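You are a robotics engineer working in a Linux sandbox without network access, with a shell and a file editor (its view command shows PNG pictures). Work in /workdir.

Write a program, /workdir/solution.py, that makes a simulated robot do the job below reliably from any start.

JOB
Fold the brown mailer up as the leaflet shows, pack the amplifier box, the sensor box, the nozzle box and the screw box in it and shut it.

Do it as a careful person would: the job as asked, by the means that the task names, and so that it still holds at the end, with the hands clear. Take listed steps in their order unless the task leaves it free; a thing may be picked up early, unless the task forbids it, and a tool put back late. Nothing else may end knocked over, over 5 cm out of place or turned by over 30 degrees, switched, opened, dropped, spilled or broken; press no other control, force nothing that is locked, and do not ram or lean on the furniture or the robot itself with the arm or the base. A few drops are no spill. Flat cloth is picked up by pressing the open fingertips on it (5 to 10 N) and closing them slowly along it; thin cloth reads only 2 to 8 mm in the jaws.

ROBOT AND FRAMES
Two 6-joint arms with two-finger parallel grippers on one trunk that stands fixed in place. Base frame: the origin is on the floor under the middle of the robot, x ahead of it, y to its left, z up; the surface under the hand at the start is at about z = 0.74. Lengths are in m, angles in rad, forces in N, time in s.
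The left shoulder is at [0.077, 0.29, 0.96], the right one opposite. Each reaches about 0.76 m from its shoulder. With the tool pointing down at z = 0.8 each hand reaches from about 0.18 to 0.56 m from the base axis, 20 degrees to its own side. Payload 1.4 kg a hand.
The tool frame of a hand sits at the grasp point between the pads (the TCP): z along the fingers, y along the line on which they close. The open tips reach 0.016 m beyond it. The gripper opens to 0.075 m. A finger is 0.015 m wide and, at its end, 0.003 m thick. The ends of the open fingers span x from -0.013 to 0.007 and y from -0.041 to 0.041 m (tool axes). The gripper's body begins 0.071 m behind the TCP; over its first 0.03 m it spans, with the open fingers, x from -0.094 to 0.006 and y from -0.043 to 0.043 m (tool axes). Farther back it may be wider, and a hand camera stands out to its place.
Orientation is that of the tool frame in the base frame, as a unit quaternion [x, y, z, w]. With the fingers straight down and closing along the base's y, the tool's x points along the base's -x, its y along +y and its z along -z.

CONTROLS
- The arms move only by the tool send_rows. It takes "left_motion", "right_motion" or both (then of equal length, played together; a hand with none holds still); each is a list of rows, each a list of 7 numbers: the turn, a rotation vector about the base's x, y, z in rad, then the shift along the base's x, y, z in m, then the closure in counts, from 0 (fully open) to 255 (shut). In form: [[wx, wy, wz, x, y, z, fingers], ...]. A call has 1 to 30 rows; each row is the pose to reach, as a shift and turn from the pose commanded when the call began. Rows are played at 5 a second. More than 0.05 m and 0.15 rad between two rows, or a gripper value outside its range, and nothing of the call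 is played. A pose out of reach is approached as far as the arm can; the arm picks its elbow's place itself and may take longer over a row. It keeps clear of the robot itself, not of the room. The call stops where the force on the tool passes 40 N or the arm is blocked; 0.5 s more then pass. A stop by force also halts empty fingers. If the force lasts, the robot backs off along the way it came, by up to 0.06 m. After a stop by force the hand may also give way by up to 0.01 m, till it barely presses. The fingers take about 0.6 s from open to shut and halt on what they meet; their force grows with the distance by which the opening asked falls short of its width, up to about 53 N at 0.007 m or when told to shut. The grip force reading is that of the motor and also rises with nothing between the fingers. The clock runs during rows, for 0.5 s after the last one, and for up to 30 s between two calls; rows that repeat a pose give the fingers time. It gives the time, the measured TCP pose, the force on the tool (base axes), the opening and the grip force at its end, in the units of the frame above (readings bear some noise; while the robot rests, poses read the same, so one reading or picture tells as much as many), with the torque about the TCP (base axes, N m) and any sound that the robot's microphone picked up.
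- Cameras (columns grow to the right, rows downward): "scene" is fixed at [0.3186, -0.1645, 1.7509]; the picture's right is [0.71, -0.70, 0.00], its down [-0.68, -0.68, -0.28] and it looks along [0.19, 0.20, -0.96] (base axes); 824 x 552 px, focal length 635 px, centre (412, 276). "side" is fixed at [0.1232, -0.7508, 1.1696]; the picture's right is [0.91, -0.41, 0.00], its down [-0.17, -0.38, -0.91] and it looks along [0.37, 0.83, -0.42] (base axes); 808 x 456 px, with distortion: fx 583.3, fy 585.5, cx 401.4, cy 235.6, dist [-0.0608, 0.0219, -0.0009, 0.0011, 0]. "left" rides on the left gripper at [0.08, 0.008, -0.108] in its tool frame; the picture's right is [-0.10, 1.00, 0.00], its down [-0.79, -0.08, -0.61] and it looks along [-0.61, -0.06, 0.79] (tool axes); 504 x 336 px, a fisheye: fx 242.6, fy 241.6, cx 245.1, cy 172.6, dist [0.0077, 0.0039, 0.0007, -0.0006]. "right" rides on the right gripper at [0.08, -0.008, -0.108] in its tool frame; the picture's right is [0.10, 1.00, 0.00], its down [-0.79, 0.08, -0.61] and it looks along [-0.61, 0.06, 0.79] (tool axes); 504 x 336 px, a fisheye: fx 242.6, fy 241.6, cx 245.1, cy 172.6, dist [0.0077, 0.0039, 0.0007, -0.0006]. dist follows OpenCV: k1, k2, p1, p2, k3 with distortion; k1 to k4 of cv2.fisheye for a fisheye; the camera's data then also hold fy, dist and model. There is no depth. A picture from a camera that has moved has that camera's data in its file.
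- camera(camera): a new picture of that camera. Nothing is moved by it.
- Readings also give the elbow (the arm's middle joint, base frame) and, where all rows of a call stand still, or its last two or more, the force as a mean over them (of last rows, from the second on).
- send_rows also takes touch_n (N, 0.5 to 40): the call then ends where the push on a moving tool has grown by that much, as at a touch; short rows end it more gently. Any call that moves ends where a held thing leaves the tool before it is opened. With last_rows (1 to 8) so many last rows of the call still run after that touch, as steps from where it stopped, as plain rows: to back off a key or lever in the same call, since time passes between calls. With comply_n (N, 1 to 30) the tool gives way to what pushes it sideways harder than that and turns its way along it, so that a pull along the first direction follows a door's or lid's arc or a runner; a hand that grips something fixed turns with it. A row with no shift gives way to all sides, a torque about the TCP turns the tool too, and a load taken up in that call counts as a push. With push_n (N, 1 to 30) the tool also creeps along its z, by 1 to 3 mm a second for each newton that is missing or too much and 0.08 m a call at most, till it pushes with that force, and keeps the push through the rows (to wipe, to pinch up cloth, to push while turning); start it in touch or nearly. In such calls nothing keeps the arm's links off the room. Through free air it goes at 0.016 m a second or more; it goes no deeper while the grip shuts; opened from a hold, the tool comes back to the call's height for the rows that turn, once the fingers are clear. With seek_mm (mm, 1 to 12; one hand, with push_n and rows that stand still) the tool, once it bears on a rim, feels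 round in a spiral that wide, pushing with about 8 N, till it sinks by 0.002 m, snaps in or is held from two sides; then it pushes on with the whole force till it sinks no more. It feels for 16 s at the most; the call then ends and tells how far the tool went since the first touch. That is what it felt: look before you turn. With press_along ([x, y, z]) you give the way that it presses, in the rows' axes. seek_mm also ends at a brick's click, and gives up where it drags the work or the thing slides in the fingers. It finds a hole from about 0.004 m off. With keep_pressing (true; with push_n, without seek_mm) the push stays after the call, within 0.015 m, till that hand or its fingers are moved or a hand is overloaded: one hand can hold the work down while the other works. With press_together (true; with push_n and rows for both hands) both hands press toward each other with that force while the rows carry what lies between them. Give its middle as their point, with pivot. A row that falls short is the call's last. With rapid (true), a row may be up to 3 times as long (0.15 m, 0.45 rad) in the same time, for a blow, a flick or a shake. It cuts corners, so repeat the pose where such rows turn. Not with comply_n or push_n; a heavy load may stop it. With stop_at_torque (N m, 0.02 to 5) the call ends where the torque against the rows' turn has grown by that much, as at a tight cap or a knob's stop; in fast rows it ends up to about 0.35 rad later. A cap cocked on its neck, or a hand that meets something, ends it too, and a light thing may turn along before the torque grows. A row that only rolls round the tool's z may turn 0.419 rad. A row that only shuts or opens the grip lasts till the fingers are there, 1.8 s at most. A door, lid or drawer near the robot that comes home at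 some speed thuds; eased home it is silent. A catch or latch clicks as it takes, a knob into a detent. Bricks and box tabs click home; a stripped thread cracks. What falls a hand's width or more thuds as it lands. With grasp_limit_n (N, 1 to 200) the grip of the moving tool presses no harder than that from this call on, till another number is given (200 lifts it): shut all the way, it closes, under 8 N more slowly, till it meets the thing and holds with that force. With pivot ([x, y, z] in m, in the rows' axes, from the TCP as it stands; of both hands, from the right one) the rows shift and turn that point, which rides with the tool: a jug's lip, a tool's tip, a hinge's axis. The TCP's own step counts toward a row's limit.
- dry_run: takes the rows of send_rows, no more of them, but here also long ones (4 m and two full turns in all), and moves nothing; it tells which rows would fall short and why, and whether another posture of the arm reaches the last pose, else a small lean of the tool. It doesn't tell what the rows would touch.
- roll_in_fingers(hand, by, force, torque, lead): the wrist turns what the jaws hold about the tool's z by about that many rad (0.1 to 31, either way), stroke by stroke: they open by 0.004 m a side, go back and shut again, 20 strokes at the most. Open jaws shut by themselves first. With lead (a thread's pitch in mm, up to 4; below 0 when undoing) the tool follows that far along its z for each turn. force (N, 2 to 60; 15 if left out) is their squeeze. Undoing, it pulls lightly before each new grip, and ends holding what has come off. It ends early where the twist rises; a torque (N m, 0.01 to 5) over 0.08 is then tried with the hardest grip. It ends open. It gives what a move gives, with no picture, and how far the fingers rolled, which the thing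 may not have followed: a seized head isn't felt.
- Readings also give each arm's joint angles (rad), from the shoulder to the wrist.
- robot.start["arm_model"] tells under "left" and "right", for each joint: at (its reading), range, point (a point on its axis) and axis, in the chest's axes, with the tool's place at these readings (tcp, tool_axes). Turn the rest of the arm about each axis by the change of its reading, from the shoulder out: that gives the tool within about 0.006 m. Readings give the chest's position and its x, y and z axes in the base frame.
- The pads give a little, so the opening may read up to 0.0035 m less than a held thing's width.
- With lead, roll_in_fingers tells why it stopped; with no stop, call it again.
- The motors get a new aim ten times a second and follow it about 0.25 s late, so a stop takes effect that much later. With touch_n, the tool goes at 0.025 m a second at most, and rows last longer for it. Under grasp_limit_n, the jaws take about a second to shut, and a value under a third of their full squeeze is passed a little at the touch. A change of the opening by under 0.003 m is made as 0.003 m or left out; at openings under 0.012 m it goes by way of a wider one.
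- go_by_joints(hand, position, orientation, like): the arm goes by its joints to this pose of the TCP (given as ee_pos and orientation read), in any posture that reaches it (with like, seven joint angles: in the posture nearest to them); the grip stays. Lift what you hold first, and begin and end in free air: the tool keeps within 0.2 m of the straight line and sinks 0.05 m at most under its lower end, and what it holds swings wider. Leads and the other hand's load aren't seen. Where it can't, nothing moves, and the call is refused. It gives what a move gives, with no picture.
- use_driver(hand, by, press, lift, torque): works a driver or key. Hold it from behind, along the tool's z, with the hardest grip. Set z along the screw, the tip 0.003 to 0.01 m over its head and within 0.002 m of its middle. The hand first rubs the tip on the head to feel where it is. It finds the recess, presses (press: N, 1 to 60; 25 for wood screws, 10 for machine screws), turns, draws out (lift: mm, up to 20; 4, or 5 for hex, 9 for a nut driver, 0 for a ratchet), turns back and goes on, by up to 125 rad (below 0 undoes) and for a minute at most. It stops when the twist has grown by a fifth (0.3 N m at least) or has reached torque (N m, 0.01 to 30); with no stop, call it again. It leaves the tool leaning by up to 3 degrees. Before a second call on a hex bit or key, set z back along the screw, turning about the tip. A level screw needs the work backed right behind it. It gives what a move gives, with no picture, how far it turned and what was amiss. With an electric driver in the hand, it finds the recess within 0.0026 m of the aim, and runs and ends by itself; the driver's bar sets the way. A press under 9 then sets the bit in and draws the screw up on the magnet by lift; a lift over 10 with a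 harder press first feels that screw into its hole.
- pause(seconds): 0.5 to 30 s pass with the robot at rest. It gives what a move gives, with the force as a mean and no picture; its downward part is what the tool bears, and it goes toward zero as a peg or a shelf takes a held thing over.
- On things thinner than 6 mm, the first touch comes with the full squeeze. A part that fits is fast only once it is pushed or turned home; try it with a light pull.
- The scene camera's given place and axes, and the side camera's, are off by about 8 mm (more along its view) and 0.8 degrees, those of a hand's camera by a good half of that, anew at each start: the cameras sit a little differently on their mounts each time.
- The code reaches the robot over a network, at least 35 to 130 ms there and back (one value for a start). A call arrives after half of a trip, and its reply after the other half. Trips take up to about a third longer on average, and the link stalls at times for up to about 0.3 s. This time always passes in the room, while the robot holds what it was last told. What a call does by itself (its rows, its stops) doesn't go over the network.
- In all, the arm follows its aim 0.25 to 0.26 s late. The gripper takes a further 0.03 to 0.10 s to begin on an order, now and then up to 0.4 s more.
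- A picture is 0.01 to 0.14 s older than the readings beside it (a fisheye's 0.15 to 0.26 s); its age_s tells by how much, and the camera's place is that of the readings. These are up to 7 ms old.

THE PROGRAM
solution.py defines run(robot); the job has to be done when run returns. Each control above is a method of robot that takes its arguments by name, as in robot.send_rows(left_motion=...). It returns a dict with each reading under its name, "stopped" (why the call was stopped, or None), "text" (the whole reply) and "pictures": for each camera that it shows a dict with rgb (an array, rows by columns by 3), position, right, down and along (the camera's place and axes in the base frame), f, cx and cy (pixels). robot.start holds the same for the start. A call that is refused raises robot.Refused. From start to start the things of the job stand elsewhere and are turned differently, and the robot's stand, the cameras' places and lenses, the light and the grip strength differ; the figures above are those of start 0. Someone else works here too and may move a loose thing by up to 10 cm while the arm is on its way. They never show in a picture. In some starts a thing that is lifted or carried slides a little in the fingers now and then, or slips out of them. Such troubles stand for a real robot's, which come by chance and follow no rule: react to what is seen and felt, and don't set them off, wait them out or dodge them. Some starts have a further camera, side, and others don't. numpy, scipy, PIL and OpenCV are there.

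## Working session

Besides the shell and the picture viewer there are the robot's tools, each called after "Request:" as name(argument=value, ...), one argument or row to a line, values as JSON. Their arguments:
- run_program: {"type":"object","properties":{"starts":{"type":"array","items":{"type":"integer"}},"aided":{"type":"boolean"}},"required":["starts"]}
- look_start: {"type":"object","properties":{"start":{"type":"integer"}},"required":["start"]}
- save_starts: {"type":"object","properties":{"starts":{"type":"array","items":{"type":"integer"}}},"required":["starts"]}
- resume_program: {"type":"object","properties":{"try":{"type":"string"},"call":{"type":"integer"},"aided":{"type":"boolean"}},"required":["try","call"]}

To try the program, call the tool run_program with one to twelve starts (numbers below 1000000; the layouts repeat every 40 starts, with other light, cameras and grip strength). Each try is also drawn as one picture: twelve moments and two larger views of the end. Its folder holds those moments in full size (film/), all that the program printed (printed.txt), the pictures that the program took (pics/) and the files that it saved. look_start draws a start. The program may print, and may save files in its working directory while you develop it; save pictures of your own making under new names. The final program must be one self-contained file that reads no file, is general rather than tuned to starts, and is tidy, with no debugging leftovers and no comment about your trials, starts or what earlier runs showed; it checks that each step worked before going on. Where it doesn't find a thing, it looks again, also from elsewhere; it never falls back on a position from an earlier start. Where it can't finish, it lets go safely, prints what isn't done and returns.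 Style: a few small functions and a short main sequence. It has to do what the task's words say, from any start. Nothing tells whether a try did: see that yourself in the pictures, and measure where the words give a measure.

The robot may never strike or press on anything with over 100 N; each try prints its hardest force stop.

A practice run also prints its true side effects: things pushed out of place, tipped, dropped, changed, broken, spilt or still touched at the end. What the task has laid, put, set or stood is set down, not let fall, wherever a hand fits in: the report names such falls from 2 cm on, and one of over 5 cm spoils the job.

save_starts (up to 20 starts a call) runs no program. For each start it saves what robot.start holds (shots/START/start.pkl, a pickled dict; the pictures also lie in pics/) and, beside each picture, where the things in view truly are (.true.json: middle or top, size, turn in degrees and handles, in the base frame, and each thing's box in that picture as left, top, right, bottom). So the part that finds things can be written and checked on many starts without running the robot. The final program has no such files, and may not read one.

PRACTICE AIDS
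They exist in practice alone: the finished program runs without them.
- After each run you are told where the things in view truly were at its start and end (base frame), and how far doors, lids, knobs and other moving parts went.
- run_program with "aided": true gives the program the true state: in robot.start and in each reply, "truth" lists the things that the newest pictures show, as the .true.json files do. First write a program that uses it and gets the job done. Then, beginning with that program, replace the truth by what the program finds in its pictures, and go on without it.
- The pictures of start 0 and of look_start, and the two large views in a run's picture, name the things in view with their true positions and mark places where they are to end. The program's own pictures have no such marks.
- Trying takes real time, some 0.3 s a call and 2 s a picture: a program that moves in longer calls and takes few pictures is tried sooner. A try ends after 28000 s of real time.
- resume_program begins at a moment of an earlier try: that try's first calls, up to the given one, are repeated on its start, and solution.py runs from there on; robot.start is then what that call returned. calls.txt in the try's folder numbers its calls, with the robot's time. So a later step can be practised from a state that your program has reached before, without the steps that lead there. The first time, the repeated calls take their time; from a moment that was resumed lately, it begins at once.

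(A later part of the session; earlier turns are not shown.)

Request:
run_program(
  starts=[2,11,13,15,16,17,18,22,23,24,6,7],
  aided=true,
)

```text
start 2: the program ran to its end; ended at 1443 s after 573 calls; force stops 0; side effects: none; picture: runs/109_start2/film.png
truly, at the start (base frame, m): brown mailer middle [0.478, -0.105, 0.741], turned -112.0 degrees; amplifier box middle [0.376, 0.179, 0.749], turned -30.0 degrees; brown mailer inside top [0.482, -0.106, 0.743], turned -112.0 degrees; sensor box middle [0.502, 0.184, 0.749], turned -179.0 degrees; nozzle box middle [0.515, -0.444, 0.749], turned 46.0 degrees; screw box middle [0.642, -0.398, 0.749], turned -166.0 degrees; brown mailer right inner wall middle [0.407, -0.277, 0.741], turned to 0.0 degrees (shut 90.0, open 0.0); brown mailer right front ear middle [0.36, -0.179, 0.741], turned to -0.0 degrees (shut 90.0, open 0.0); brown mailer right wall top middle [0.419, -0.248, 0.741], turned to 0.0 degrees (shut 90.0, open 0.0); brown mailer left front ear middle [0.446, 0.031, 0.741], turned to -0.0 degrees (shut 90.0, open 0.0); brown mailer right outer wall middle [0.432, -0.218, 0.741], turned to -0.0 degrees (shut 90.0, open 0.0); brown mailer front wall middle [0.402, -0.073, 0.741], turned to 0.0 degrees (shut 90.0, open 0.0); brown mailer right back ear middle [0.51, -0.241, 0.741], turned to 0.0 degrees (shut 90.0, open 0.0); brown mailer left outer wall middle [0.525, 0.008, 0.741], turned to -0.0 degrees (shut 90.0, open 0.0); brown mailer left wall top middle [0.538, 0.038, 0.741], turned to 0.0 degrees (shut 90.0, open 0.0); brown mailer left inner wall middle [0.55, 0.068, 0.741], turned to 0.0 degrees (shut 90.0, open 0.0)
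truly, at the end (base frame, m): brown mailer middle [0.522, -0.015, 0.741], turned -100.0 degrees; amplifier box middle [0.539, 0.044, 0.752], turned -13.0 degrees; sensor box middle [0.552, -0.016, 0.752], turned -107.0 degrees; nozzle box middle [0.525, -0.075, 0.752], turned -3.0 degrees; screw box middle [0.502, -0.017, 0.752], turned -99.0 degrees; spare lead coupler middle [0.288, 0.698, 0.807], turned 0.0 degrees
truly, parts that move: brown mailer right inner wall turns from 90 (shut) to 0 (open) degrees: 0 at the start, -0.1 to 110.7 on the way, 93.8 at the end; brown mailer right front ear turns from 90 (shut) to 0 (open) degrees: -0 at the start, -77.9 to 153 on the way, 89.5 at the end; brown mailer right wall top turns from 90 (shut) to 0 (open) degrees: 0 at the start, 0 to 94.6 on the way, 85.5 at the end; brown mailer left front ear turns from 90 (shut) to 0 (open) degrees: -0 at the start, -77.9 to 153.6 on the way, 89.5 at the end; brown mailer right outer wall turns from 90 (shut) to 0 (open) degrees: -0 at the start, -0 to 90.2 on the way, 89.5 at the end; brown mailer front wall turns from 90 (shut) to 0 (open) degrees: 0 at the start, -0.1 to 162.5 on the way, 89.5 at the end; brown mailer right back ear turns from 90 (shut) to 0 (open) degrees: 0 at the start, -78.8 to 146.5 on the way, 89.5 at the end; brown mailer left outer wall turns from 90 (shut) to 0 (open) degrees: -0 at the start, -0.2 to 90 on the way, 89.5 at the end
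FAILED 8 Failed('it does not stay folded')
real 2852 troubles ["move_box: Failed('the box has been moved')", "fold_wing: Failed('the wing was not between the fingers')", "shut_lid: Failed('lid and flap are not between the fingers')", "shut_lid: Failed('lid and flap are not between the fingers')", "shut_lid: Failed('lid and flap are not between the fingers')"]

start 11: the program ran to its end; ended at 1146 s after 441 calls; force stops 0; side effects: screw box was let fall 4 cm into its place; picture: runs/109_start11/film.png
truly, at the start (base frame, m): brown mailer middle [0.445, -0.083, 0.741], turned -81.0 degrees; amplifier box middle [0.566, 0.187, 0.749], turned -25.0 degrees; brown mailer inside top [0.449, -0.083, 0.743], turned -81.0 degrees; sensor box middle [0.358, 0.18, 0.749], turned 18.0 degrees; nozzle box middle [0.602, -0.252, 0.749], turned -125.0 degrees; screw box middle [0.509, -0.401, 0.749], turned -96.0 degrees; brown mailer right front ear middle [0.383, -0.209, 0.741], turned to -0.0 degrees (shut 90.0, open 0.0); brown mailer left front ear middle [0.346, 0.015, 0.741], turned to -0.0 degrees (shut 90.0, open 0.0); brown mailer left inner wall middle [0.414, 0.101, 0.741], turned to 0.0 degrees (shut 90.0, open 0.0); brown mailer left wall top middle [0.419, 0.069, 0.741], turned to 0.0 degrees (shut 90.0, open 0.0); brown mailer left outer wall middle [0.425, 0.037, 0.741], turned to -0.0 degrees (shut 90.0, open 0.0); brown mailer front wall middle [0.363, -0.097, 0.741], turned to 0.0 degrees (shut 90.0, open 0.0); brown mailer right outer wall middle [0.465, -0.204, 0.741], turned to -0.0 degrees (shut 90.0, open 0.0); brown mailer right wall top middle [0.47, -0.236, 0.741], turned to 0.0 degrees (shut 90.0, open 0.0);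 brown mailer right inner wall middle [0.476, -0.267, 0.741], turned to 0.0 degrees (shut 90.0, open 0.0); brown mailer left back ear middle [0.507, 0.042, 0.741], turned to 0.0 degrees (shut 90.0, open 0.0)
truly, at the end (base frame, m): brown mailer middle [0.412, -0.004, 0.741], turned -89.0 degrees; amplifier box middle [0.413, 0.048, 0.752], turned 1.0 degrees; brown mailer inside top [0.416, -0.004, 0.743], turned -89.0 degrees; sensor box middle [0.44, -0.007, 0.752], turned 92.0 degrees; nozzle box middle [0.417, -0.054, 0.752], turned 178.0 degrees; screw box middle [0.508, -0.414, 0.757], turned -105.0 degrees; spare lead plug middle [0.063, 0.698, 0.816], turned 0.0 degrees; spare lead plug middle [0.103, 0.716, 0.816], turned 0.0 degrees; spare lead coupler middle [0.228, 0.716, 0.807], turned 0.0 degrees; spare lead coupler middle [0.288, 0.698, 0.807], turned 0.0 degrees
truly, parts that move: brown mailer right front ear turns from 90 (shut) to 0 (open) degrees: -0 at the start, -75.5 to 150.5 on the way, 89.5 at the end; brown mailer left front ear turns from 90 (shut) to 0 (open) degrees: -0 at the start, -75.5 to 155.2 on the way, 89.5 at the end; brown mailer left inner wall turns from 90 (shut) to 0 (open) degrees: 0 at the start, -0.1 to 108.2 on the way, 88.5 at the end; brown mailer left wall top turns from 90 (shut) to 0 (open) degrees: 0 at the start, 0 to 97.8 on the way, 90.8 at the end; brown mailer left outer wall turns from 90 (shut) to 0 (open) degrees: -0 at the start, -0 to 90 on the way, 89.5 at the end; brown mailer front wall turns from 90 (shut) to 0 (open) degrees: 0 at the start, 0 to 161.8 on the way, 90.6 at the end; brown mailer right outer wall turns from 90 (shut) to 0 (open) degrees: -0 at the start, -0 to 90.1 on the way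, 89.5 at the end; brown mailer right wall top turns from 90 (shut) to 0 (open) degrees: 0 at the start, 0 to 98 on the way, 90.1 at the end
FAILED 6 Failed('the screw box could not be put in')
real 2221 troubles ["move_box: Stopped('stopped in row 4 (right hand): the held thing left", "move_box: Failed('the box has been moved')", "move_box: Failed('the box has been moved')", "move_box: Failed('the box has been moved')", "move_box: Failed('the box has been moved')"]

start 13: the program ran to its end; ended at 1294 s after 480 calls; force stops 0; side effects: none; picture: runs/109_start13/film.png
truly, at the start (base frame, m): brown mailer middle [0.453, -0.054, 0.741], turned -83.0 degrees; amplifier box middle [0.538, 0.188, 0.749], turned 83.0 degrees; brown mailer inside top [0.457, -0.053, 0.743], turned -83.0 degrees; sensor box middle [0.455, 0.23, 0.749], turned 162.0 degrees; nozzle box middle [0.435, -0.347, 0.749], turned 56.0 degrees; screw box middle [0.725, -0.354, 0.749], turned -34.0 degrees; brown mailer right front ear middle [0.386, -0.176, 0.741], turned to -0.0 degrees (shut 90.0, open 0.0); brown mailer left front ear middle [0.359, 0.05, 0.741], turned to -0.0 degrees (shut 90.0, open 0.0); brown mailer right outer wall middle [0.468, -0.175, 0.741], turned to -0.0 degrees (shut 90.0, open 0.0); brown mailer right wall top middle [0.472, -0.208, 0.741], turned to 0.0 degrees (shut 90.0, open 0.0); brown mailer right inner wall middle [0.475, -0.239, 0.741], turned to 0.0 degrees (shut 90.0, open 0.0); brown mailer front wall middle [0.371, -0.063, 0.741], turned to 0.0 degrees (shut 90.0, open 0.0); brown mailer left outer wall middle [0.439, 0.068, 0.741], turned to -0.0 degrees (shut 90.0, open 0.0); brown mailer left wall top middle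 [0.435, 0.1, 0.741], turned to 0.0 degrees (shut 90.0, open 0.0); brown mailer left inner wall middle [0.431, 0.132, 0.741], turned to 0.0 degrees (shut 90.0, open 0.0); brown mailer right back ear middle [0.548, -0.157, 0.741], turned to 0.0 degrees (shut 90.0, open 0.0)
truly, at the end (base frame, m): spare lead plug middle [0.113, 0.748, 0.816], turned 0.0 degrees; spare lead plug middle [0.153, 0.766, 0.816], turned 0.0 degrees; spare lead coupler middle [0.338, 0.748, 0.807], turned 0.0 degrees
truly, parts that move: brown mailer right front ear turns from 90 (shut) to 0 (open) degrees: -0 at the start, -77.2 to 156.8 on the way, 89.5 at the end; brown mailer left front ear turns from 90 (shut) to 0 (open) degrees: -0 at the start, -77.2 to 157.7 on the way, 89.5 at the end; brown mailer right outer wall turns from 90 (shut) to 0 (open) degrees: -0 at the start, -0 to 90.1 on the way, 89.5 at the end; brown mailer right wall top turns from 90 (shut) to 0 (open) degrees: 0 at the start, 0 to 97 on the way, 89.3 at the end; brown mailer right inner wall turns from 90 (shut) to 0 (open) degrees: 0 at the start, 0 to 110.1 on the way, 89.8 at the end; brown mailer front wall turns from 90 (shut) to 0 (open) degrees: 0 at the start, 0 to 162.3 on the way, 89.4 at the end; brown mailer left outer wall turns from 90 (shut) to 0 (open) degrees: -0 at the start, -0.3 to 90.2 on the way, 89.5 at the end; brown mailer left wall top turns from 90 (shut) to 0 (open) degrees: 0 at the start, 0 to 97.8 on the way, 89.7 at the end
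END [480] SEE-left q0.99 [470.6  -5.4] 5.1 err [ 0.6 -2.4] 0.1 F=90/89 B=91/91 lid=90/92 flap=90/88 amp(-2,55,12,-1,t0) sen(29,0,12,89,t0) noz(5,-52,12,5,t0) scr(-22,-4,12,-87,t0)
real 2409 troubles ["move_box: Stopped('stopped in row 4 (left hand): the held thing left "]

start 15: the program ran to its end; ended at 1464 s after 568 calls; force stops 0; side effects: none; picture: runs/109_start15/film.png
truly, at the start (base frame, m): brown mailer middle [0.362, 0.051, 0.741], turned -84.0 degrees; amplifier box middle [0.389, 0.35, 0.749], turned -131.0 degrees; brown mailer inside top [0.366, 0.052, 0.743], turned -84.0 degrees; sensor box middle [0.473, 0.254, 0.749], turned -64.0 degrees; nozzle box middle [0.29, -0.28, 0.749], turned 79.0 degrees; screw box middle [0.477, -0.282, 0.749], turned 57.0 degrees; brown mailer left outer wall middle [0.349, 0.173, 0.741], turned to -0.0 degrees (shut 90.0, open 0.0); brown mailer left wall top middle [0.345, 0.205, 0.741], turned to 0.0 degrees (shut 90.0, open 0.0); brown mailer right front ear middle [0.294, -0.071, 0.741], turned to -0.0 degrees (shut 90.0, open 0.0); brown mailer left inner wall middle [0.342, 0.237, 0.741], turned to 0.0 degrees (shut 90.0, open 0.0); brown mailer right wall top middle [0.379, -0.103, 0.741], turned to 0.0 degrees (shut 90.0, open 0.0); brown mailer left back ear middle [0.431, 0.173, 0.741], turned to 0.0 degrees (shut 90.0, open 0.0); brown mailer left front ear middle [0.269, 0.155, 0.741], turned to -0.0 degrees (shut 90.0, open 0.0); brown mailer right inner wall middle [0.383, -0.134, 0.741], turned to 0.0 degrees (shut 90.0, open 0.0); brown mailer right outer wall middle [0.376, -0.071, 0.741], turned to -0.0 degrees (shut 90.0, open 0.0); brown mailer back wall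 middle [0.445, 0.06, 0.741], turned to -0.0 degrees (shut 90.0, open 0.0)
truly, at the end (base frame, m): brown mailer middle [0.571, -0.054, 0.741], turned -96.0 degrees; amplifier box middle [0.578, 0.005, 0.752], turned 171.0 degrees; brown mailer inside top [0.575, -0.055, 0.743], turned -96.0 degrees; sensor box middle [0.6, -0.051, 0.752], turned -101.0 degrees; nozzle box middle [0.564, -0.11, 0.752], turned -3.0 degrees; screw box middle [0.547, -0.056, 0.752], turned 83.0 degrees; spare lead coupler middle [0.188, 0.798, 0.807], turned 0.0 degrees; spare lead coupler middle [0.128, 0.816, 0.807], turned 0.0 degrees; blue t-shirt middle [0.428, -0.652, 0.73], its own corners (two of the hem, then the upper outer ends) [[0.505, -0.468, 0.722], [0.577, -0.543, 0.722], [0.404, -0.652, 0.733], [0.458, -0.668, 0.729]], the middle of its top edge [0.634, -0.765, 0.732], 29% lying open
truly, parts that move: brown mailer left outer wall turns from 90 (shut) to 0 (open) degrees: -0 at the start, -0 to 90 on the way, 89.5 at the end; brown mailer left wall top turns from 90 (shut) to 0 (open) degrees: 0 at the start, 0 to 98.1 on the way, 87.8 at the end; brown mailer right front ear turns from 90 (shut) to 0 (open) degrees: -0 at the start, -77.8 to 153 on the way, 89.5 at the end; brown mailer left inner wall turns from 90 (shut) to 0 (open) degrees: 0 at the start, 0 to 110.2 on the way, 91.5 at the end; brown mailer right wall top turns from 90 (shut) to 0 (open) degrees: 0 at the start, -0.1 to 97 on the way, 88.9 at the end; brown mailer left back ear turns from 90 (shut) to 0 (open) degrees: 0 at the start, -78.8 to 146 on the way, 89.5 at the end; brown mailer left front ear turns from 90 (shut) to 0 (open) degrees: -0 at the start, -77.8 to 153.6 on the way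, 89.5 at the end; brown mailer right inner wall turns from 90 (shut) to 0 (open) degrees: 0 at the start, 0 to 110.1 on the way, 90.4 at the end
FAILED 8 Failed('it does not stay folded')
real 2890 troubles ["shut_lid: Failed('lid and flap are not between the fingers')", "shut_lid: Failed('lid and flap are not between the fingers')", "shut_lid: Failed('lid and flap are not between the fingers')"]

start 16: the program ran to its end; ended at 1553 s after 592 calls; force stops 0; side effects: none; picture: runs/109_start16/film.png
truly, at the start (base frame, m): brown mailer middle [0.358, -0.025, 0.741], turned -108.0 degrees; amplifier box middle [0.331, 0.231, 0.749], turned 2.0 degrees; brown mailer inside top [0.361, -0.027, 0.743], turned -108.0 degrees; sensor box middle [0.474, 0.241, 0.749], turned 159.0 degrees; nozzle box middle [0.435, -0.295, 0.749], turned -19.0 degrees; screw box middle [0.554, -0.277, 0.749], turned -141.0 degrees; brown mailer left front ear middle [0.315, 0.108, 0.741], turned to -0.0 degrees (shut 90.0, open 0.0); brown mailer left outer wall middle [0.395, 0.091, 0.741], turned to -0.0 degrees (shut 90.0, open 0.0); brown mailer left wall top middle [0.405, 0.122, 0.741], turned to 0.0 degrees (shut 90.0, open 0.0); brown mailer left inner wall middle [0.415, 0.152, 0.741], turned to 0.0 degrees (shut 90.0, open 0.0); brown mailer front wall middle [0.279, 0.0, 0.741], turned to 0.0 degrees (shut 90.0, open 0.0); brown mailer left back ear middle [0.47, 0.058, 0.741], turned to 0.0 degrees (shut 90.0, open 0.0); brown mailer back wall middle [0.437, -0.051, 0.741], turned to -0.0 degrees (shut 90.0, open 0.0); brown mailer right front ear middle [0.245, -0.108, 0.741], turned to -0.0 degrees (shut 90.0, open 0.0); brown mailer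 left lid wing middle [0.546, 0.022, 0.741], turned to 0.0 degrees (shut 90.0, open 0.0); brown mailer right outer wall middle [0.32, -0.142, 0.741], turned to -0.0 degrees (shut 90.0, open 0.0)
truly, at the end (base frame, m): brown mailer middle [0.396, -0.022, 0.741], turned -82.0 degrees; amplifier box middle [0.387, 0.04, 0.752], turned 4.0 degrees; sensor box middle [0.42, -0.013, 0.752], turned 94.0 degrees; nozzle box middle [0.404, -0.077, 0.752], turned 10.0 degrees; blue t-shirt middle [0.428, -0.652, 0.73], its own corners (two of the hem, then the upper outer ends) [[0.505, -0.468, 0.722], [0.577, -0.543, 0.722], [0.404, -0.652, 0.733], [0.458, -0.668, 0.729]], the middle of its top edge [0.634, -0.765, 0.732], 29% lying open
truly, parts that move: brown mailer left front ear turns from 90 (shut) to 0 (open) degrees: -0 at the start, -72.5 to 150.1 on the way, 89.5 at the end; brown mailer left outer wall turns from 90 (shut) to 0 (open) degrees: -0 at the start, -0 to 90 on the way, 89.5 at the end; brown mailer left wall top turns from 90 (shut) to 0 (open) degrees: 0 at the start, -0.2 to 97.6 on the way, 89.7 at the end; brown mailer left inner wall turns from 90 (shut) to 0 (open) degrees: 0 at the start, 0 to 110.6 on the way, 89.6 at the end; brown mailer front wall turns from 90 (shut) to 0 (open) degrees: 0 at the start, 0 to 160.9 on the way, 90.4 at the end; brown mailer left back ear turns from 90 (shut) to 0 (open) degrees: 0 at the start, -78.1 to 89.5 on the way, 89.5 at the end; brown mailer back wall turns from 90 (shut) to 0 (open) degrees: -0 at the start, -0 to 162.3 on the way, 91.3 at the end; brown mailer right front ear turns from 90 (shut) to 0 (open) degrees: -0 at the start, -72.5 to 151.9 on the way, 89.5 at the end
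FAILED 8 Failed('it does not stay folded')
real 3067 troubles ["roll_side: Failed('the tabs have not clicked in')", "shut_lid: Failed('lid and flap are not between the fingers')", "shut_lid: Failed('lid and flap are not between the fingers')", "shut_lid: Failed('the card is not between the fingers')", "shut_lid: Failed('lid and flap are not between the fingers')"]

start 17: the program ran to its end; ended at 1451 s after 565 calls; force stops 0; side effects: none; picture: runs/109_start17/film.png
truly, at the start (base frame, m): brown mailer middle [0.514, 0.018, 0.741], turned 55.0 degrees; amplifier box middle [0.454, 0.33, 0.749], turned -20.0 degrees; brown mailer inside top [0.511, 0.02, 0.743], turned 55.0 degrees; sensor box middle [0.619, 0.292, 0.749], turned -164.0 degrees; nozzle box middle [0.473, -0.236, 0.749], turned -150.0 degrees; screw box middle [0.565, -0.213, 0.749], turned -61.0 degrees; brown mailer tuck flap middle [0.315, 0.156, 0.741], turned to -0.0 degrees (shut 90.0, open 0.0); brown mailer lid middle [0.379, 0.112, 0.741], turned to -0.0 degrees (shut 90.0, open 0.0); brown mailer left lid wing middle [0.32, 0.028, 0.741], turned to 0.0 degrees (shut 90.0, open 0.0); brown mailer back wall middle [0.446, 0.066, 0.741], turned to -0.0 degrees (shut 90.0, open 0.0); brown mailer right lid wing middle [0.438, 0.197, 0.741], turned to 0.0 degrees (shut 90.0, open 0.0); brown mailer left back ear middle [0.382, -0.028, 0.741], turned to 0.0 degrees (shut 90.0, open 0.0); brown mailer right back ear middle [0.512, 0.158, 0.741], turned to 0.0 degrees (shut 90.0, open 0.0); brown mailer left outer wall middle [0.444, -0.082, 0.741], turned to -0.0 degrees (shut 90.0, open 0.0); brown mailer left wall top middle [0.426, -0.109, 0.741], turned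 to 0.0 degrees (shut 90.0, open 0.0); brown mailer left inner wall middle [0.408, -0.135, 0.741], turned to 0.0 degrees (shut 90.0, open 0.0)
truly, at the end (base frame, m): brown mailer middle [0.558, -0.06, 0.741], turned -124.0 degrees; amplifier box middle [0.587, -0.012, 0.752], turned -33.0 degrees; brown mailer inside top [0.561, -0.062, 0.743], turned -124.0 degrees; sensor box middle [0.58, -0.072, 0.752], turned -125.0 degrees; nozzle box middle [0.531, -0.114, 0.752], turned 152.0 degrees; screw box middle [0.538, -0.054, 0.752], turned -123.0 degrees
truly, parts that move: brown mailer tuck flap turns from 90 (shut) to 0 (open) degrees: -0 at the start, -15.4 to 101.7 on the way, 37.3 at the end; brown mailer lid turns from 90 (shut) to 0 (open) degrees: -0 at the start, -48.3 to 82.8 on the way, 27.3 at the end; brown mailer left lid wing turns from 90 (shut) to 0 (open) degrees: 0 at the start, 0 to 172 on the way, 92.4 at the end; brown mailer back wall turns from 90 (shut) to 0 (open) degrees: -0 at the start, -0.1 to 162.4 on the way, 90.8 at the end; brown mailer right lid wing turns from 90 (shut) to 0 (open) degrees: 0 at the start, 0 to 172 on the way, 90 at the end; brown mailer left back ear turns from 90 (shut) to 0 (open) degrees: 0 at the start, -78.5 to 151 on the way, 89.5 at the end; brown mailer right back ear turns from 90 (shut) to 0 (open) degrees: 0 at the start, -78.5 to 146.3 on the way, 89.5 at the end; brown mailer left outer wall turns from 90 (shut) to 0 (open) degrees: -0 at the start, -0 to 90 on the way, 89.5 at the end
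FAILED 8 Failed('it does not stay folded')
real 2864 troubles ["shut_lid: Failed('lid and flap are not between the fingers')", "shut_lid: Failed('lid and flap are not between the fingers')", "shut_lid: Failed('lid and flap are not between the fingers')", "shut_lid: Failed('the card does not give way')"]

start 18: the program ran to its end; ended at 1289 s after 499 calls; force stops 0; side effects: none; picture: runs/109_start18/film.png
truly, at the start (base frame, m): brown mailer middle [0.41, 0.004, 0.741], turned -73.0 degrees; amplifier box middle [0.381, 0.282, 0.749], turned -98.0 degrees; brown mailer inside top [0.414, 0.005, 0.743], turned -73.0 degrees; sensor box middle [0.622, 0.234, 0.749], turned 104.0 degrees; nozzle box middle [0.352, -0.32, 0.749], turned -38.0 degrees; screw box middle [0.491, -0.319, 0.749], turned 90.0 degrees; brown mailer right front ear middle [0.365, -0.129, 0.741], turned to -0.0 degrees (shut 90.0, open 0.0); brown mailer left front ear middle [0.299, 0.088, 0.741], turned to -0.0 degrees (shut 90.0, open 0.0); brown mailer right inner wall middle [0.465, -0.175, 0.741], turned to 0.0 degrees (shut 90.0, open 0.0); brown mailer right wall top middle [0.455, -0.145, 0.741], turned to 0.0 degrees (shut 90.0, open 0.0); brown mailer right outer wall middle [0.446, -0.114, 0.741], turned to -0.0 degrees (shut 90.0, open 0.0); brown mailer left outer wall middle [0.375, 0.121, 0.741], turned to -0.0 degrees (shut 90.0, open 0.0); brown mailer left wall top middle [0.365, 0.152, 0.741], turned to 0.0 degrees (shut 90.0, open 0.0); brown mailer front wall middle [0.331, -0.021, 0.741], turned to 0.0 degrees (shut 90.0, open 0.0); brown mailer left inner wall middle [0.356, 0.182, 0.741], turned to 0.0 degrees (shut 90.0, open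 0.0); brown mailer right back ear middle [0.521, -0.081, 0.741], turned to 0.0 degrees (shut 90.0, open 0.0)
truly, at the end (base frame, m): brown mailer middle [0.196, 0.007, 0.125], turned -102.0 degrees; amplifier box middle [0.306, 0.041, 0.04], turned -12.0 degrees; brown mailer inside top [0.196, 0.007, 0.12], turned -102.0 degrees; sensor box middle [0.27, -0.007, 0.044], turned 48.0 degrees; nozzle box middle [0.282, -0.068, 0.029], turned 169.0 degrees; screw box middle [0.315, 0.002, 0.019], turned 78.0 degrees; spare lead plug middle [0.053, 0.766, 0.816], turned 0.0 degrees; spare lead plug middle [0.013, 0.748, 0.816], turned 0.0 degrees
truly, parts that move: brown mailer right front ear turns from 90 (shut) to 0 (open) degrees: -0 at the start, -76.9 to 151.9 on the way, 89.5 at the end; brown mailer left front ear turns from 90 (shut) to 0 (open) degrees: -0 at the start, -76.9 to 155.8 on the way, 89.5 at the end; brown mailer right inner wall turns from 90 (shut) to 0 (open) degrees: 0 at the start, 0 to 109.1 on the way, 85.9 at the end; brown mailer right wall top turns from 90 (shut) to 0 (open) degrees: 0 at the start, 0 to 98.3 on the way, 93.1 at the end; brown mailer right outer wall turns from 90 (shut) to 0 (open) degrees: -0 at the start, -0 to 90.4 on the way, 89.8 at the end; brown mailer left outer wall turns from 90 (shut) to 0 (open) degrees: -0 at the start, -0 to 90.4 on the way, 89.5 at the end; brown mailer left wall top turns from 90 (shut) to 0 (open) degrees: 0 at the start, 0 to 98.1 on the way, 89.3 at the end; brown mailer front wall turns from 90 (shut) to 0 (open) degrees: 0 at the start, 0 to 162.2 on the way, 90.2 at the end
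FAILED 8 Failed('the mailer does not look as it should')
real 2669 troubles ["shut_lid: Failed('the card does not give way')"]

start 22: the program ran to its end; ended at 1398 s after 557 calls; force stops 0; side effects: none; picture: runs/109_start22/film.png
truly, at the start (base frame, m): brown mailer middle [0.404, -0.026, 0.741], turned -115.0 degrees; amplifier box middle [0.346, 0.204, 0.749], turned -38.0 degrees; brown mailer inside top [0.407, -0.028, 0.743], turned -115.0 degrees; sensor box middle [0.605, 0.264, 0.749], turned 57.0 degrees; nozzle box middle [0.63, -0.282, 0.749], turned 5.0 degrees; screw box middle [0.449, -0.256, 0.749], turned 99.0 degrees; brown mailer right wall top middle [0.339, -0.167, 0.741], turned to 0.0 degrees (shut 90.0, open 0.0); brown mailer right outer wall middle [0.353, -0.138, 0.741], turned to -0.0 degrees (shut 90.0, open 0.0); brown mailer right inner wall middle [0.326, -0.196, 0.741], turned to 0.0 degrees (shut 90.0, open 0.0); brown mailer left front ear middle [0.377, 0.111, 0.741], turned to -0.0 degrees (shut 90.0, open 0.0); brown mailer right back ear middle [0.431, -0.164, 0.741], turned to 0.0 degrees (shut 90.0, open 0.0); brown mailer right front ear middle [0.282, -0.096, 0.741], turned to -0.0 degrees (shut 90.0, open 0.0); brown mailer front wall middle [0.329, 0.008, 0.741], turned to 0.0 degrees (shut 90.0, open 0.0); brown mailer left outer wall middle [0.455, 0.085, 0.741], turned to -0.0 degrees (shut 90.0, open 0.0); brown mailer right lid wing middle [0.511, -0.189, 0.741], turned to 0.0 degrees (shut 90.0, open 0.0); brown mailer left wall top middle [0.468, 0.115, 0.741], turned to 0.0 degrees (shut 90.0, open 0.0)
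truly, at the end (base frame, m): brown mailer middle [0.558, -0.055, 0.741], turned -111.0 degrees; amplifier box middle [0.574, 0.002, 0.752], turned -23.0 degrees; brown mailer inside top [0.562, -0.056, 0.743], turned -111.0 degrees; sensor box middle [0.584, -0.066, 0.752], turned 67.0 degrees; nozzle box middle [0.535, -0.11, 0.752], turned -19.0 degrees; screw box middle [0.532, -0.051, 0.752], turned 72.0 degrees; spare lead coupler middle [0.238, 0.748, 0.807], turned 0.0 degrees; spare lead coupler middle [0.178, 0.766, 0.807], turned 0.0 degrees; spare lead plug middle [0.053, 0.766, 0.816], turned 0.0 degrees
truly, parts that move: brown mailer right wall top turns from 90 (shut) to 0 (open) degrees: 0 at the start, 0 to 87.3 on the way, 83.8 at the end; brown mailer right outer wall turns from 90 (shut) to 0 (open) degrees: -0 at the start, -0 to 90.5 on the way, 89.6 at the end; brown mailer right inner wall turns from 90 (shut) to 0 (open) degrees: 0 at the start, 0 to 110.9 on the way, 95.5 at the end; brown mailer left front ear turns from 90 (shut) to 0 (open) degrees: -0 at the start, -77.7 to 154.5 on the way, 89.5 at the end; brown mailer right back ear turns from 90 (shut) to 0 (open) degrees: 0 at the start, -78.8 to 146.6 on the way, 89.5 at the end; brown mailer right front ear turns from 90 (shut) to 0 (open) degrees: -0 at the start, -77.7 to 153.8 on the way, 89.5 at the end; brown mailer front wall turns from 90 (shut) to 0 (open) degrees: 0 at the start, 0 to 162.5 on the way, 89.5 at the end; brown mailer left outer wall turns from 90 (shut) to 0 (open) degrees: -0 at the start, -0 to 90.4 on the way, 89.5 at the end
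FAILED 8 Failed('it does not stay folded')
real 2767 troubles ["shut_lid: Failed('lid and flap are not between the fingers')", "shut_lid: Failed('lid and flap are not between the fingers')", "shut_lid: Failed('lid and flap are not between the fingers')", "shut_lid: Failed('lid and flap are not between the fingers')"]

start 23: the program ran to its end; ended at 1406 s after 537 calls; force stops 0; side effects: none; picture: runs/109_start23/film.png
truly, at the start (base frame, m): brown mailer middle [0.468, 0.102, 0.741], turned -87.0 degrees; amplifier box middle [0.559, 0.393, 0.749], turned -68.0 degrees; brown mailer inside top [0.472, 0.103, 0.743], turned -87.0 degrees; sensor box middle [0.421, 0.437, 0.749], turned -51.0 degrees; nozzle box middle [0.575, -0.142, 0.749], turned 110.0 degrees; screw box middle [0.363, -0.12, 0.749], turned -75.0 degrees; spare lead coupler middle [0.288, 0.898, 0.807], turned 0.0 degrees; blue t-shirt middle [0.528, -0.552, 0.73], its own corners (two of the hem, then the upper outer ends) [[0.605, -0.368, 0.722], [0.677, -0.443, 0.722], [0.504, -0.552, 0.733], [0.558, -0.568, 0.729]], the middle of its top edge [0.734, -0.665, 0.732], 29% lying open; spare lead coupler middle [0.228, 0.916, 0.807], turned 0.0 degrees; brown mailer left inner wall middle [0.459, 0.289, 0.741], turned to 0.0 degrees (shut 90.0, open 0.0); brown mailer right inner wall middle [0.477, -0.084, 0.741], turned to 0.0 degrees (shut 90.0, open 0.0); brown mailer left wall top middle [0.46, 0.257, 0.741], turned to 0.0 degrees (shut 90.0, open 0.0); brown mailer left front ear middle [0.381, 0.212, 0.741], turned to -0.0 degrees (shut 90.0, open 0.0); brown mailer right wall top middle [0.475, -0.052, 0.741], turned to 0.0 degrees (shut 90.0,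 open 0.0)
truly, at the end (base frame, m): brown mailer middle [0.475, -0.002, 0.741], turned -97.0 degrees; amplifier box middle [0.482, 0.056, 0.752], turned -7.0 degrees; brown mailer inside top [0.479, -0.003, 0.743], turned -97.0 degrees; sensor box middle [0.502, -0.009, 0.752], turned -97.0 degrees; nozzle box middle [0.471, -0.06, 0.752], turned 178.0 degrees; screw box middle [0.454, -0.005, 0.752], turned -98.0 degrees; blue t-shirt middle [0.528, -0.552, 0.73], its own corners (two of the hem, then the upper outer ends) [[0.605, -0.368, 0.722], [0.677, -0.443, 0.722], [0.504, -0.552, 0.733], [0.558, -0.568, 0.729]], the middle of its top edge [0.734, -0.665, 0.732], 29% lying open; spare lead coupler middle [0.288, 0.898, 0.807], turned 0.0 degrees
truly, parts that move: brown mailer left inner wall turns from 90 (shut) to 0 (open) degrees: 0 at the start, 0 to 109.5 on the way, 90.8 at the end; brown mailer right inner wall turns from 90 (shut) to 0 (open) degrees: 0 at the start, 0 to 110.1 on the way, 87.8 at the end; brown mailer left wall top turns from 90 (shut) to 0 (open) degrees: 0 at the start, 0 to 98 on the way, 88.5 at the end; brown mailer left front ear turns from 90 (shut) to 0 (open) degrees: -0 at the start, -77.6 to 151.9 on the way, 89.5 at the end; brown mailer right wall top turns from 90 (shut) to 0 (open) degrees: 0 at the start, 0 to 98.2 on the way, 91.5 at the end; brown mailer left outer wall turns from 90 (shut) to 0 (open) degrees: -0 at the start, -0 to 90 on the way, 89.5 at the end; brown mailer left back ear turns from 90 (shut) to 0 (open) degrees: 0 at the start, -77.7 to 147.6 on the way, 89.5 at the end; brown mailer front wall turns from 90 (shut) to 0 (open) degrees: 0 at the start, 0 to 162.4 on the way, 89.4 at the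 end
FAILED 8 Failed('it does not stay folded')
real 2700 troubles ["shut_lid: Failed('lid and flap are not between the fingers')", "shut_lid: Failed('lid and flap are not between the fingers')", "shut_lid: Failed('lid and flap are not between the fingers')", "shut_lid: Failed('the card does not give way')"]

start 24: the program ran to its end; ended at 1745 s after 745 calls; force stops 0; side effects: none; picture: runs/109_start24/film.png
truly, at the start (base frame, m): brown mailer middle [0.411, 0.002, 0.741], turned -65.0 degrees; amplifier box middle [0.461, 0.256, 0.749], turned -95.0 degrees; brown mailer inside top [0.414, 0.003, 0.743], turned -65.0 degrees; sensor box middle [0.38, 0.296, 0.749], turned 23.0 degrees; nozzle box middle [0.582, -0.249, 0.749], turned -168.0 degrees; screw box middle [0.609, -0.122, 0.749], turned 87.0 degrees; brown mailer left inner wall middle [0.333, 0.171, 0.741], turned to 0.0 degrees (shut 90.0, open 0.0); brown mailer left wall top middle [0.346, 0.143, 0.741], turned to 0.0 degrees (shut 90.0, open 0.0); brown mailer left outer wall middle [0.36, 0.113, 0.741], turned to -0.0 degrees (shut 90.0, open 0.0); brown mailer left back ear middle [0.438, 0.139, 0.741], turned to 0.0 degrees (shut 90.0, open 0.0); brown mailer left front ear middle [0.289, 0.071, 0.741], turned to -0.0 degrees (shut 90.0, open 0.0); brown mailer left lid wing middle [0.518, 0.164, 0.741], turned to 0.0 degrees (shut 90.0, open 0.0); brown mailer back wall middle [0.486, 0.036, 0.741], turned to -0.0 degrees (shut 90.0, open 0.0); brown mailer front wall middle [0.336, -0.033, 0.741], turned to 0.0 degrees (shut 90.0, open 0.0); brown mailer lid middle [0.56, 0.07, 0.741], turned to -0.0 degrees (shut 90.0, open 0.0); blue t-shirt middle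 [0.478, -0.602, 0.73], its own corners (two of the hem, then the upper outer ends) [[0.555, -0.418, 0.722], [0.627, -0.493, 0.722], [0.454, -0.602, 0.733], [0.508, -0.618, 0.729]], the middle of its top edge [0.684, -0.715, 0.732], 29% lying open
truly, at the end (base frame, m): brown mailer middle [0.567, -0.047, 0.741], turned -111.0 degrees; amplifier box middle [0.593, 0.003, 0.752], turned 156.0 degrees; brown mailer inside top [0.571, -0.048, 0.743], turned -111.0 degrees; sensor box middle [0.593, -0.065, 0.752], turned 67.0 degrees; nozzle box middle [0.547, -0.102, 0.752], turned 163.0 degrees; screw box middle [0.545, -0.044, 0.752], turned 68.0 degrees; blue t-shirt middle [0.478, -0.602, 0.73], its own corners (two of the hem, then the upper outer ends) [[0.555, -0.418, 0.722], [0.627, -0.493, 0.722], [0.454, -0.602, 0.733], [0.508, -0.618, 0.729]], the middle of its top edge [0.684, -0.715, 0.732], 29% lying open
truly, parts that move: brown mailer left inner wall turns from 90 (shut) to 0 (open) degrees: 0 at the start, -0.1 to 106.9 on the way, 90.7 at the end; brown mailer left wall top turns from 90 (shut) to 0 (open) degrees: 0 at the start, -0.1 to 97.9 on the way, 88.6 at the end; brown mailer left outer wall turns from 90 (shut) to 0 (open) degrees: -0 at the start, -0 to 89.9 on the way, 89.5 at the end; brown mailer left back ear turns from 90 (shut) to 0 (open) degrees: 0 at the start, -78.8 to 145.8 on the way, 89.5 at the end; brown mailer left front ear turns from 90 (shut) to 0 (open) degrees: -0 at the start, -77.5 to 149.8 on the way, 89.5 at the end; brown mailer left lid wing turns from 90 (shut) to 0 (open) degrees: 0 at the start, -0.2 to 172 on the way, 90 at the end; brown mailer back wall turns from 90 (shut) to 0 (open) degrees: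 -0 at the start, -0 to 162.6 on the way, 91.2 at the end; brown mailer front wall turns from 90 (shut) to 0 (open) degrees: 0 at the start, -0.1 to 162.4 on the way, 89.5 at the end
FAILED 8 Failed('it does not stay folded')
real 3105 troubles ["roll_side: Failed('the tabs have not clicked in')", "roll_side: Failed('the tabs have not clicked in')", "shut_lid: Failed('lid and flap are not between the fingers')", "shut_lid: Failed('lid and flap are not between the fingers')", "shut_lid: Failed('lid and flap are not between the fingers')", "shut_lid: Failed('lid and flap are not between the fingers')"]

start 6: the program ran to its end; ended at 1400 s after 571 calls; force stops 0; side effects: none; picture: runs/109_start6/film.png
truly, at the start (base frame, m): brown mailer middle [0.489, 0.006, 0.741], turned 99.0 degrees; amplifier box middle [0.408, 0.4, 0.749], turned 81.0 degrees; brown mailer inside top [0.485, 0.005, 0.743], turned 99.0 degrees; sensor box middle [0.568, 0.329, 0.749], turned -23.0 degrees; nozzle box middle [0.413, -0.201, 0.749], turned -34.0 degrees; screw box middle [0.649, -0.242, 0.749], turned 148.0 degrees; blue t-shirt middle [0.528, -0.552, 0.73], its own corners (two of the hem, then the upper outer ends) [[0.605, -0.368, 0.722], [0.677, -0.443, 0.722], [0.504, -0.552, 0.733], [0.558, -0.568, 0.729]], the middle of its top edge [0.734, -0.665, 0.732], 29% lying open; brown mailer left lid wing middle [0.342, -0.122, 0.741], turned to 0.0 degrees (shut 90.0, open 0.0); brown mailer left back ear middle [0.426, -0.119, 0.741], turned to 0.0 degrees (shut 90.0, open 0.0); brown mailer left inner wall middle [0.518, -0.179, 0.741], turned to 0.0 degrees (shut 90.0, open 0.0); brown mailer left wall top middle [0.513, -0.147, 0.741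], turned to 0.0 degrees (shut 90.0, open 0.0); brown mailer right inner wall middle [0.46, 0.19, 0.741], turned to 0.0 degrees (shut 90.0, open 0.0)
truly, at the end (base frame, m): brown mailer middle [0.567, -0.036, 0.741], turned -110.0 degrees; amplifier box middle [0.587, 0.017, 0.752], turned -20.0 degrees; brown mailer inside top [0.57, -0.038, 0.743], turned -110.0 degrees; sensor box middle [0.594, -0.049, 0.752], turned -111.0 degrees; nozzle box middle [0.552, -0.098, 0.752], turned -12.0 degrees; screw box middle [0.544, -0.035, 0.752], turned 74.0 degrees; spare lead coupler middle [0.288, 0.898, 0.807], turned 0.0 degrees; blue t-shirt middle [0.528, -0.552, 0.73], its own corners (two of the hem, then the upper outer ends) [[0.605, -0.368, 0.722], [0.677, -0.443, 0.722], [0.504, -0.552, 0.733], [0.558, -0.568, 0.729]], the middle of its top edge [0.734, -0.665, 0.732], 29% lying open; spare lead coupler middle [0.228, 0.916, 0.807], turned 0.0 degrees
truly, parts that move: brown mailer left lid wing turns from 90 (shut) to 0 (open) degrees: 0 at the start, 0 to 172 on the way, 91.5 at the end; brown mailer left back ear turns from 90 (shut) to 0 (open) degrees: 0 at the start, -78.7 to 147.5 on the way, 89.5 at the end; brown mailer left inner wall turns from 90 (shut) to 0 (open) degrees: 0 at the start, 0 to 107.2 on the way, 90.6 at the end; brown mailer left wall top turns from 90 (shut) to 0 (open) degrees: 0 at the start, -0.1 to 97.5 on the way, 88.7 at the end; brown mailer right inner wall turns from 90 (shut) to 0 (open) degrees: 0 at the start, 0 to 110.8 on the way, 91.7 at the end; brown mailer right wall top turns from 90 (shut) to 0 (open) degrees: 0 at the start, 0 to 92.1 on the way, 87.5 at the end; brown mailer right outer wall turns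 from 90 (shut) to 0 (open) degrees: -0 at the start, -0 to 90.4 on the way, 89.5 at the end; brown mailer right back ear turns from 90 (shut) to 0 (open) degrees: 0 at the start, -78.7 to 144.8 on the way, 89.5 at the end
FAILED 8 Failed('it does not stay folded')
real 2742 troubles ["shut_lid: Failed('lid and flap are not between the fingers')", "shut_lid: Failed('lid and flap are not between the fingers')", "shut_lid: Failed('lid and flap are not between the fingers')", "shut_lid: Failed('lid and flap are not between the fingers')"]

start 7: the program ran to its end; ended at 1114 s after 461 calls; force stops 1, the hardest at 40 N; side effects: none; picture: runs/109_start7/film.png
truly, at the start (base frame, m): brown mailer middle [0.446, -0.116, 0.741], turned 36.0 degrees; amplifier box middle [0.421, 0.236, 0.749], turned -22.0 degrees; brown mailer inside top [0.443, -0.113, 0.743], turned 36.0 degrees; sensor box middle [0.529, 0.197, 0.749], turned 61.0 degrees; nozzle box middle [0.491, -0.365, 0.749], turned 10.0 degrees; screw box middle [0.447, -0.46, 0.749], turned 72.0 degrees; brown mailer tuck flap middle [0.303, 0.08, 0.741], turned to -0.0 degrees (shut 90.0, open 0.0); brown mailer lid middle [0.349, 0.017, 0.741], turned to -0.0 degrees (shut 90.0, open 0.0); brown mailer right lid wing middle [0.432, 0.078, 0.741], turned to 0.0 degrees (shut 90.0, open 0.0); brown mailer left lid wing middle [0.265, -0.043, 0.741], turned to 0.0 degrees (shut 90.0, open 0.0); brown mailer back wall middle [0.397, -0.049, 0.741], turned to -0.0 degrees (shut 90.0, open 0.0); brown mailer left wall top middle [0.32, -0.207, 0.741], turned to -0.0 degrees (shut 90.0, open 0.0); brown mailer left inner wall middle [0.294, -0.226, 0.741], turned to -0.0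 degrees (shut 90.0, open 0.0); brown mailer left outer wall middle [0.346, -0.188, 0.741], turned to -0.0 degrees (shut 90.0, open 0.0); brown mailer left back ear middle [0.306, -0.117, 0.741], turned to 0.0 degrees (shut 90.0, open 0.0); brown mailer right back ear middle [0.49, 0.016, 0.741], turned to 0.0 degrees (shut 90.0, open 0.0)
truly, at the end (base frame, m): brown mailer middle [0.412, 0.012, 0.741], turned -89.0 degrees; amplifier box middle [0.62, 0.255, 0.749], turned 0.0 degrees; brown mailer inside top [0.416, 0.012, 0.743], turned -89.0 degrees; sensor box middle [0.54, 0.219, 0.749], turned 91.0 degrees; nozzle box middle [0.491, -0.365, 0.749], turned 10.0 degrees; screw box middle [0.447, -0.46, 0.749], turned 72.0 degrees; spare lead plug middle [0.063, 0.698, 0.816], turned 0.0 degrees; spare lead plug middle [0.103, 0.716, 0.816], turned 0.0 degrees; spare lead coupler middle [0.228, 0.716, 0.807], turned 0.0 degrees; spare lead coupler middle [0.288, 0.698, 0.807], turned 0.0 degrees
truly, parts that move: brown mailer tuck flap turns from 90 (shut) to 0 (open) degrees: -0 at the start, -15.2 to 2.4 on the way, -1.7 at the end; brown mailer lid turns from 90 (shut) to 0 (open) degrees: -0 at the start, -47.5 to 18 on the way, -23 at the end; brown mailer right lid wing turns from 90 (shut) to 0 (open) degrees: 0 at the start, -0.2 to 0.1 on the way, -0.1 at the end; brown mailer left lid wing turns from 90 (shut) to 0 (open) degrees: 0 at the start, 0 to 0 on the way, 0 at the end; brown mailer back wall turns from 90 (shut) to 0 (open) degrees: -0 at the start, -0 to 162.6 on the way, 90.8 at the end; brown mailer left wall top turns from 90 (shut) to 0 (open) degrees: -0 at the start, -0.8 to 155.9 on the way, 118.8 at the end; brown mailer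 left inner wall turns from 90 (shut) to 0 (open) degrees: -0 at the start, -0.8 to 74.1 on the way, 63.7 at the end; brown mailer left outer wall turns from 90 (shut) to 0 (open) degrees: -0 at the start, -0 to 3.6 on the way, 0.3 at the end
FAILED 5 Failed('it does not stay folded')
real 2105 troubles ["stroke: Stopped('stopped in row 25 (left hand): the force on the to", "roll_side: Failed('the tabs have not clicked in')", "roll_side: Failed('the tabs have not clicked in')", "roll_side: Failed('the tabs have not clicked in')", "roll_side: Failed('the tabs have not clicked in')"]
```

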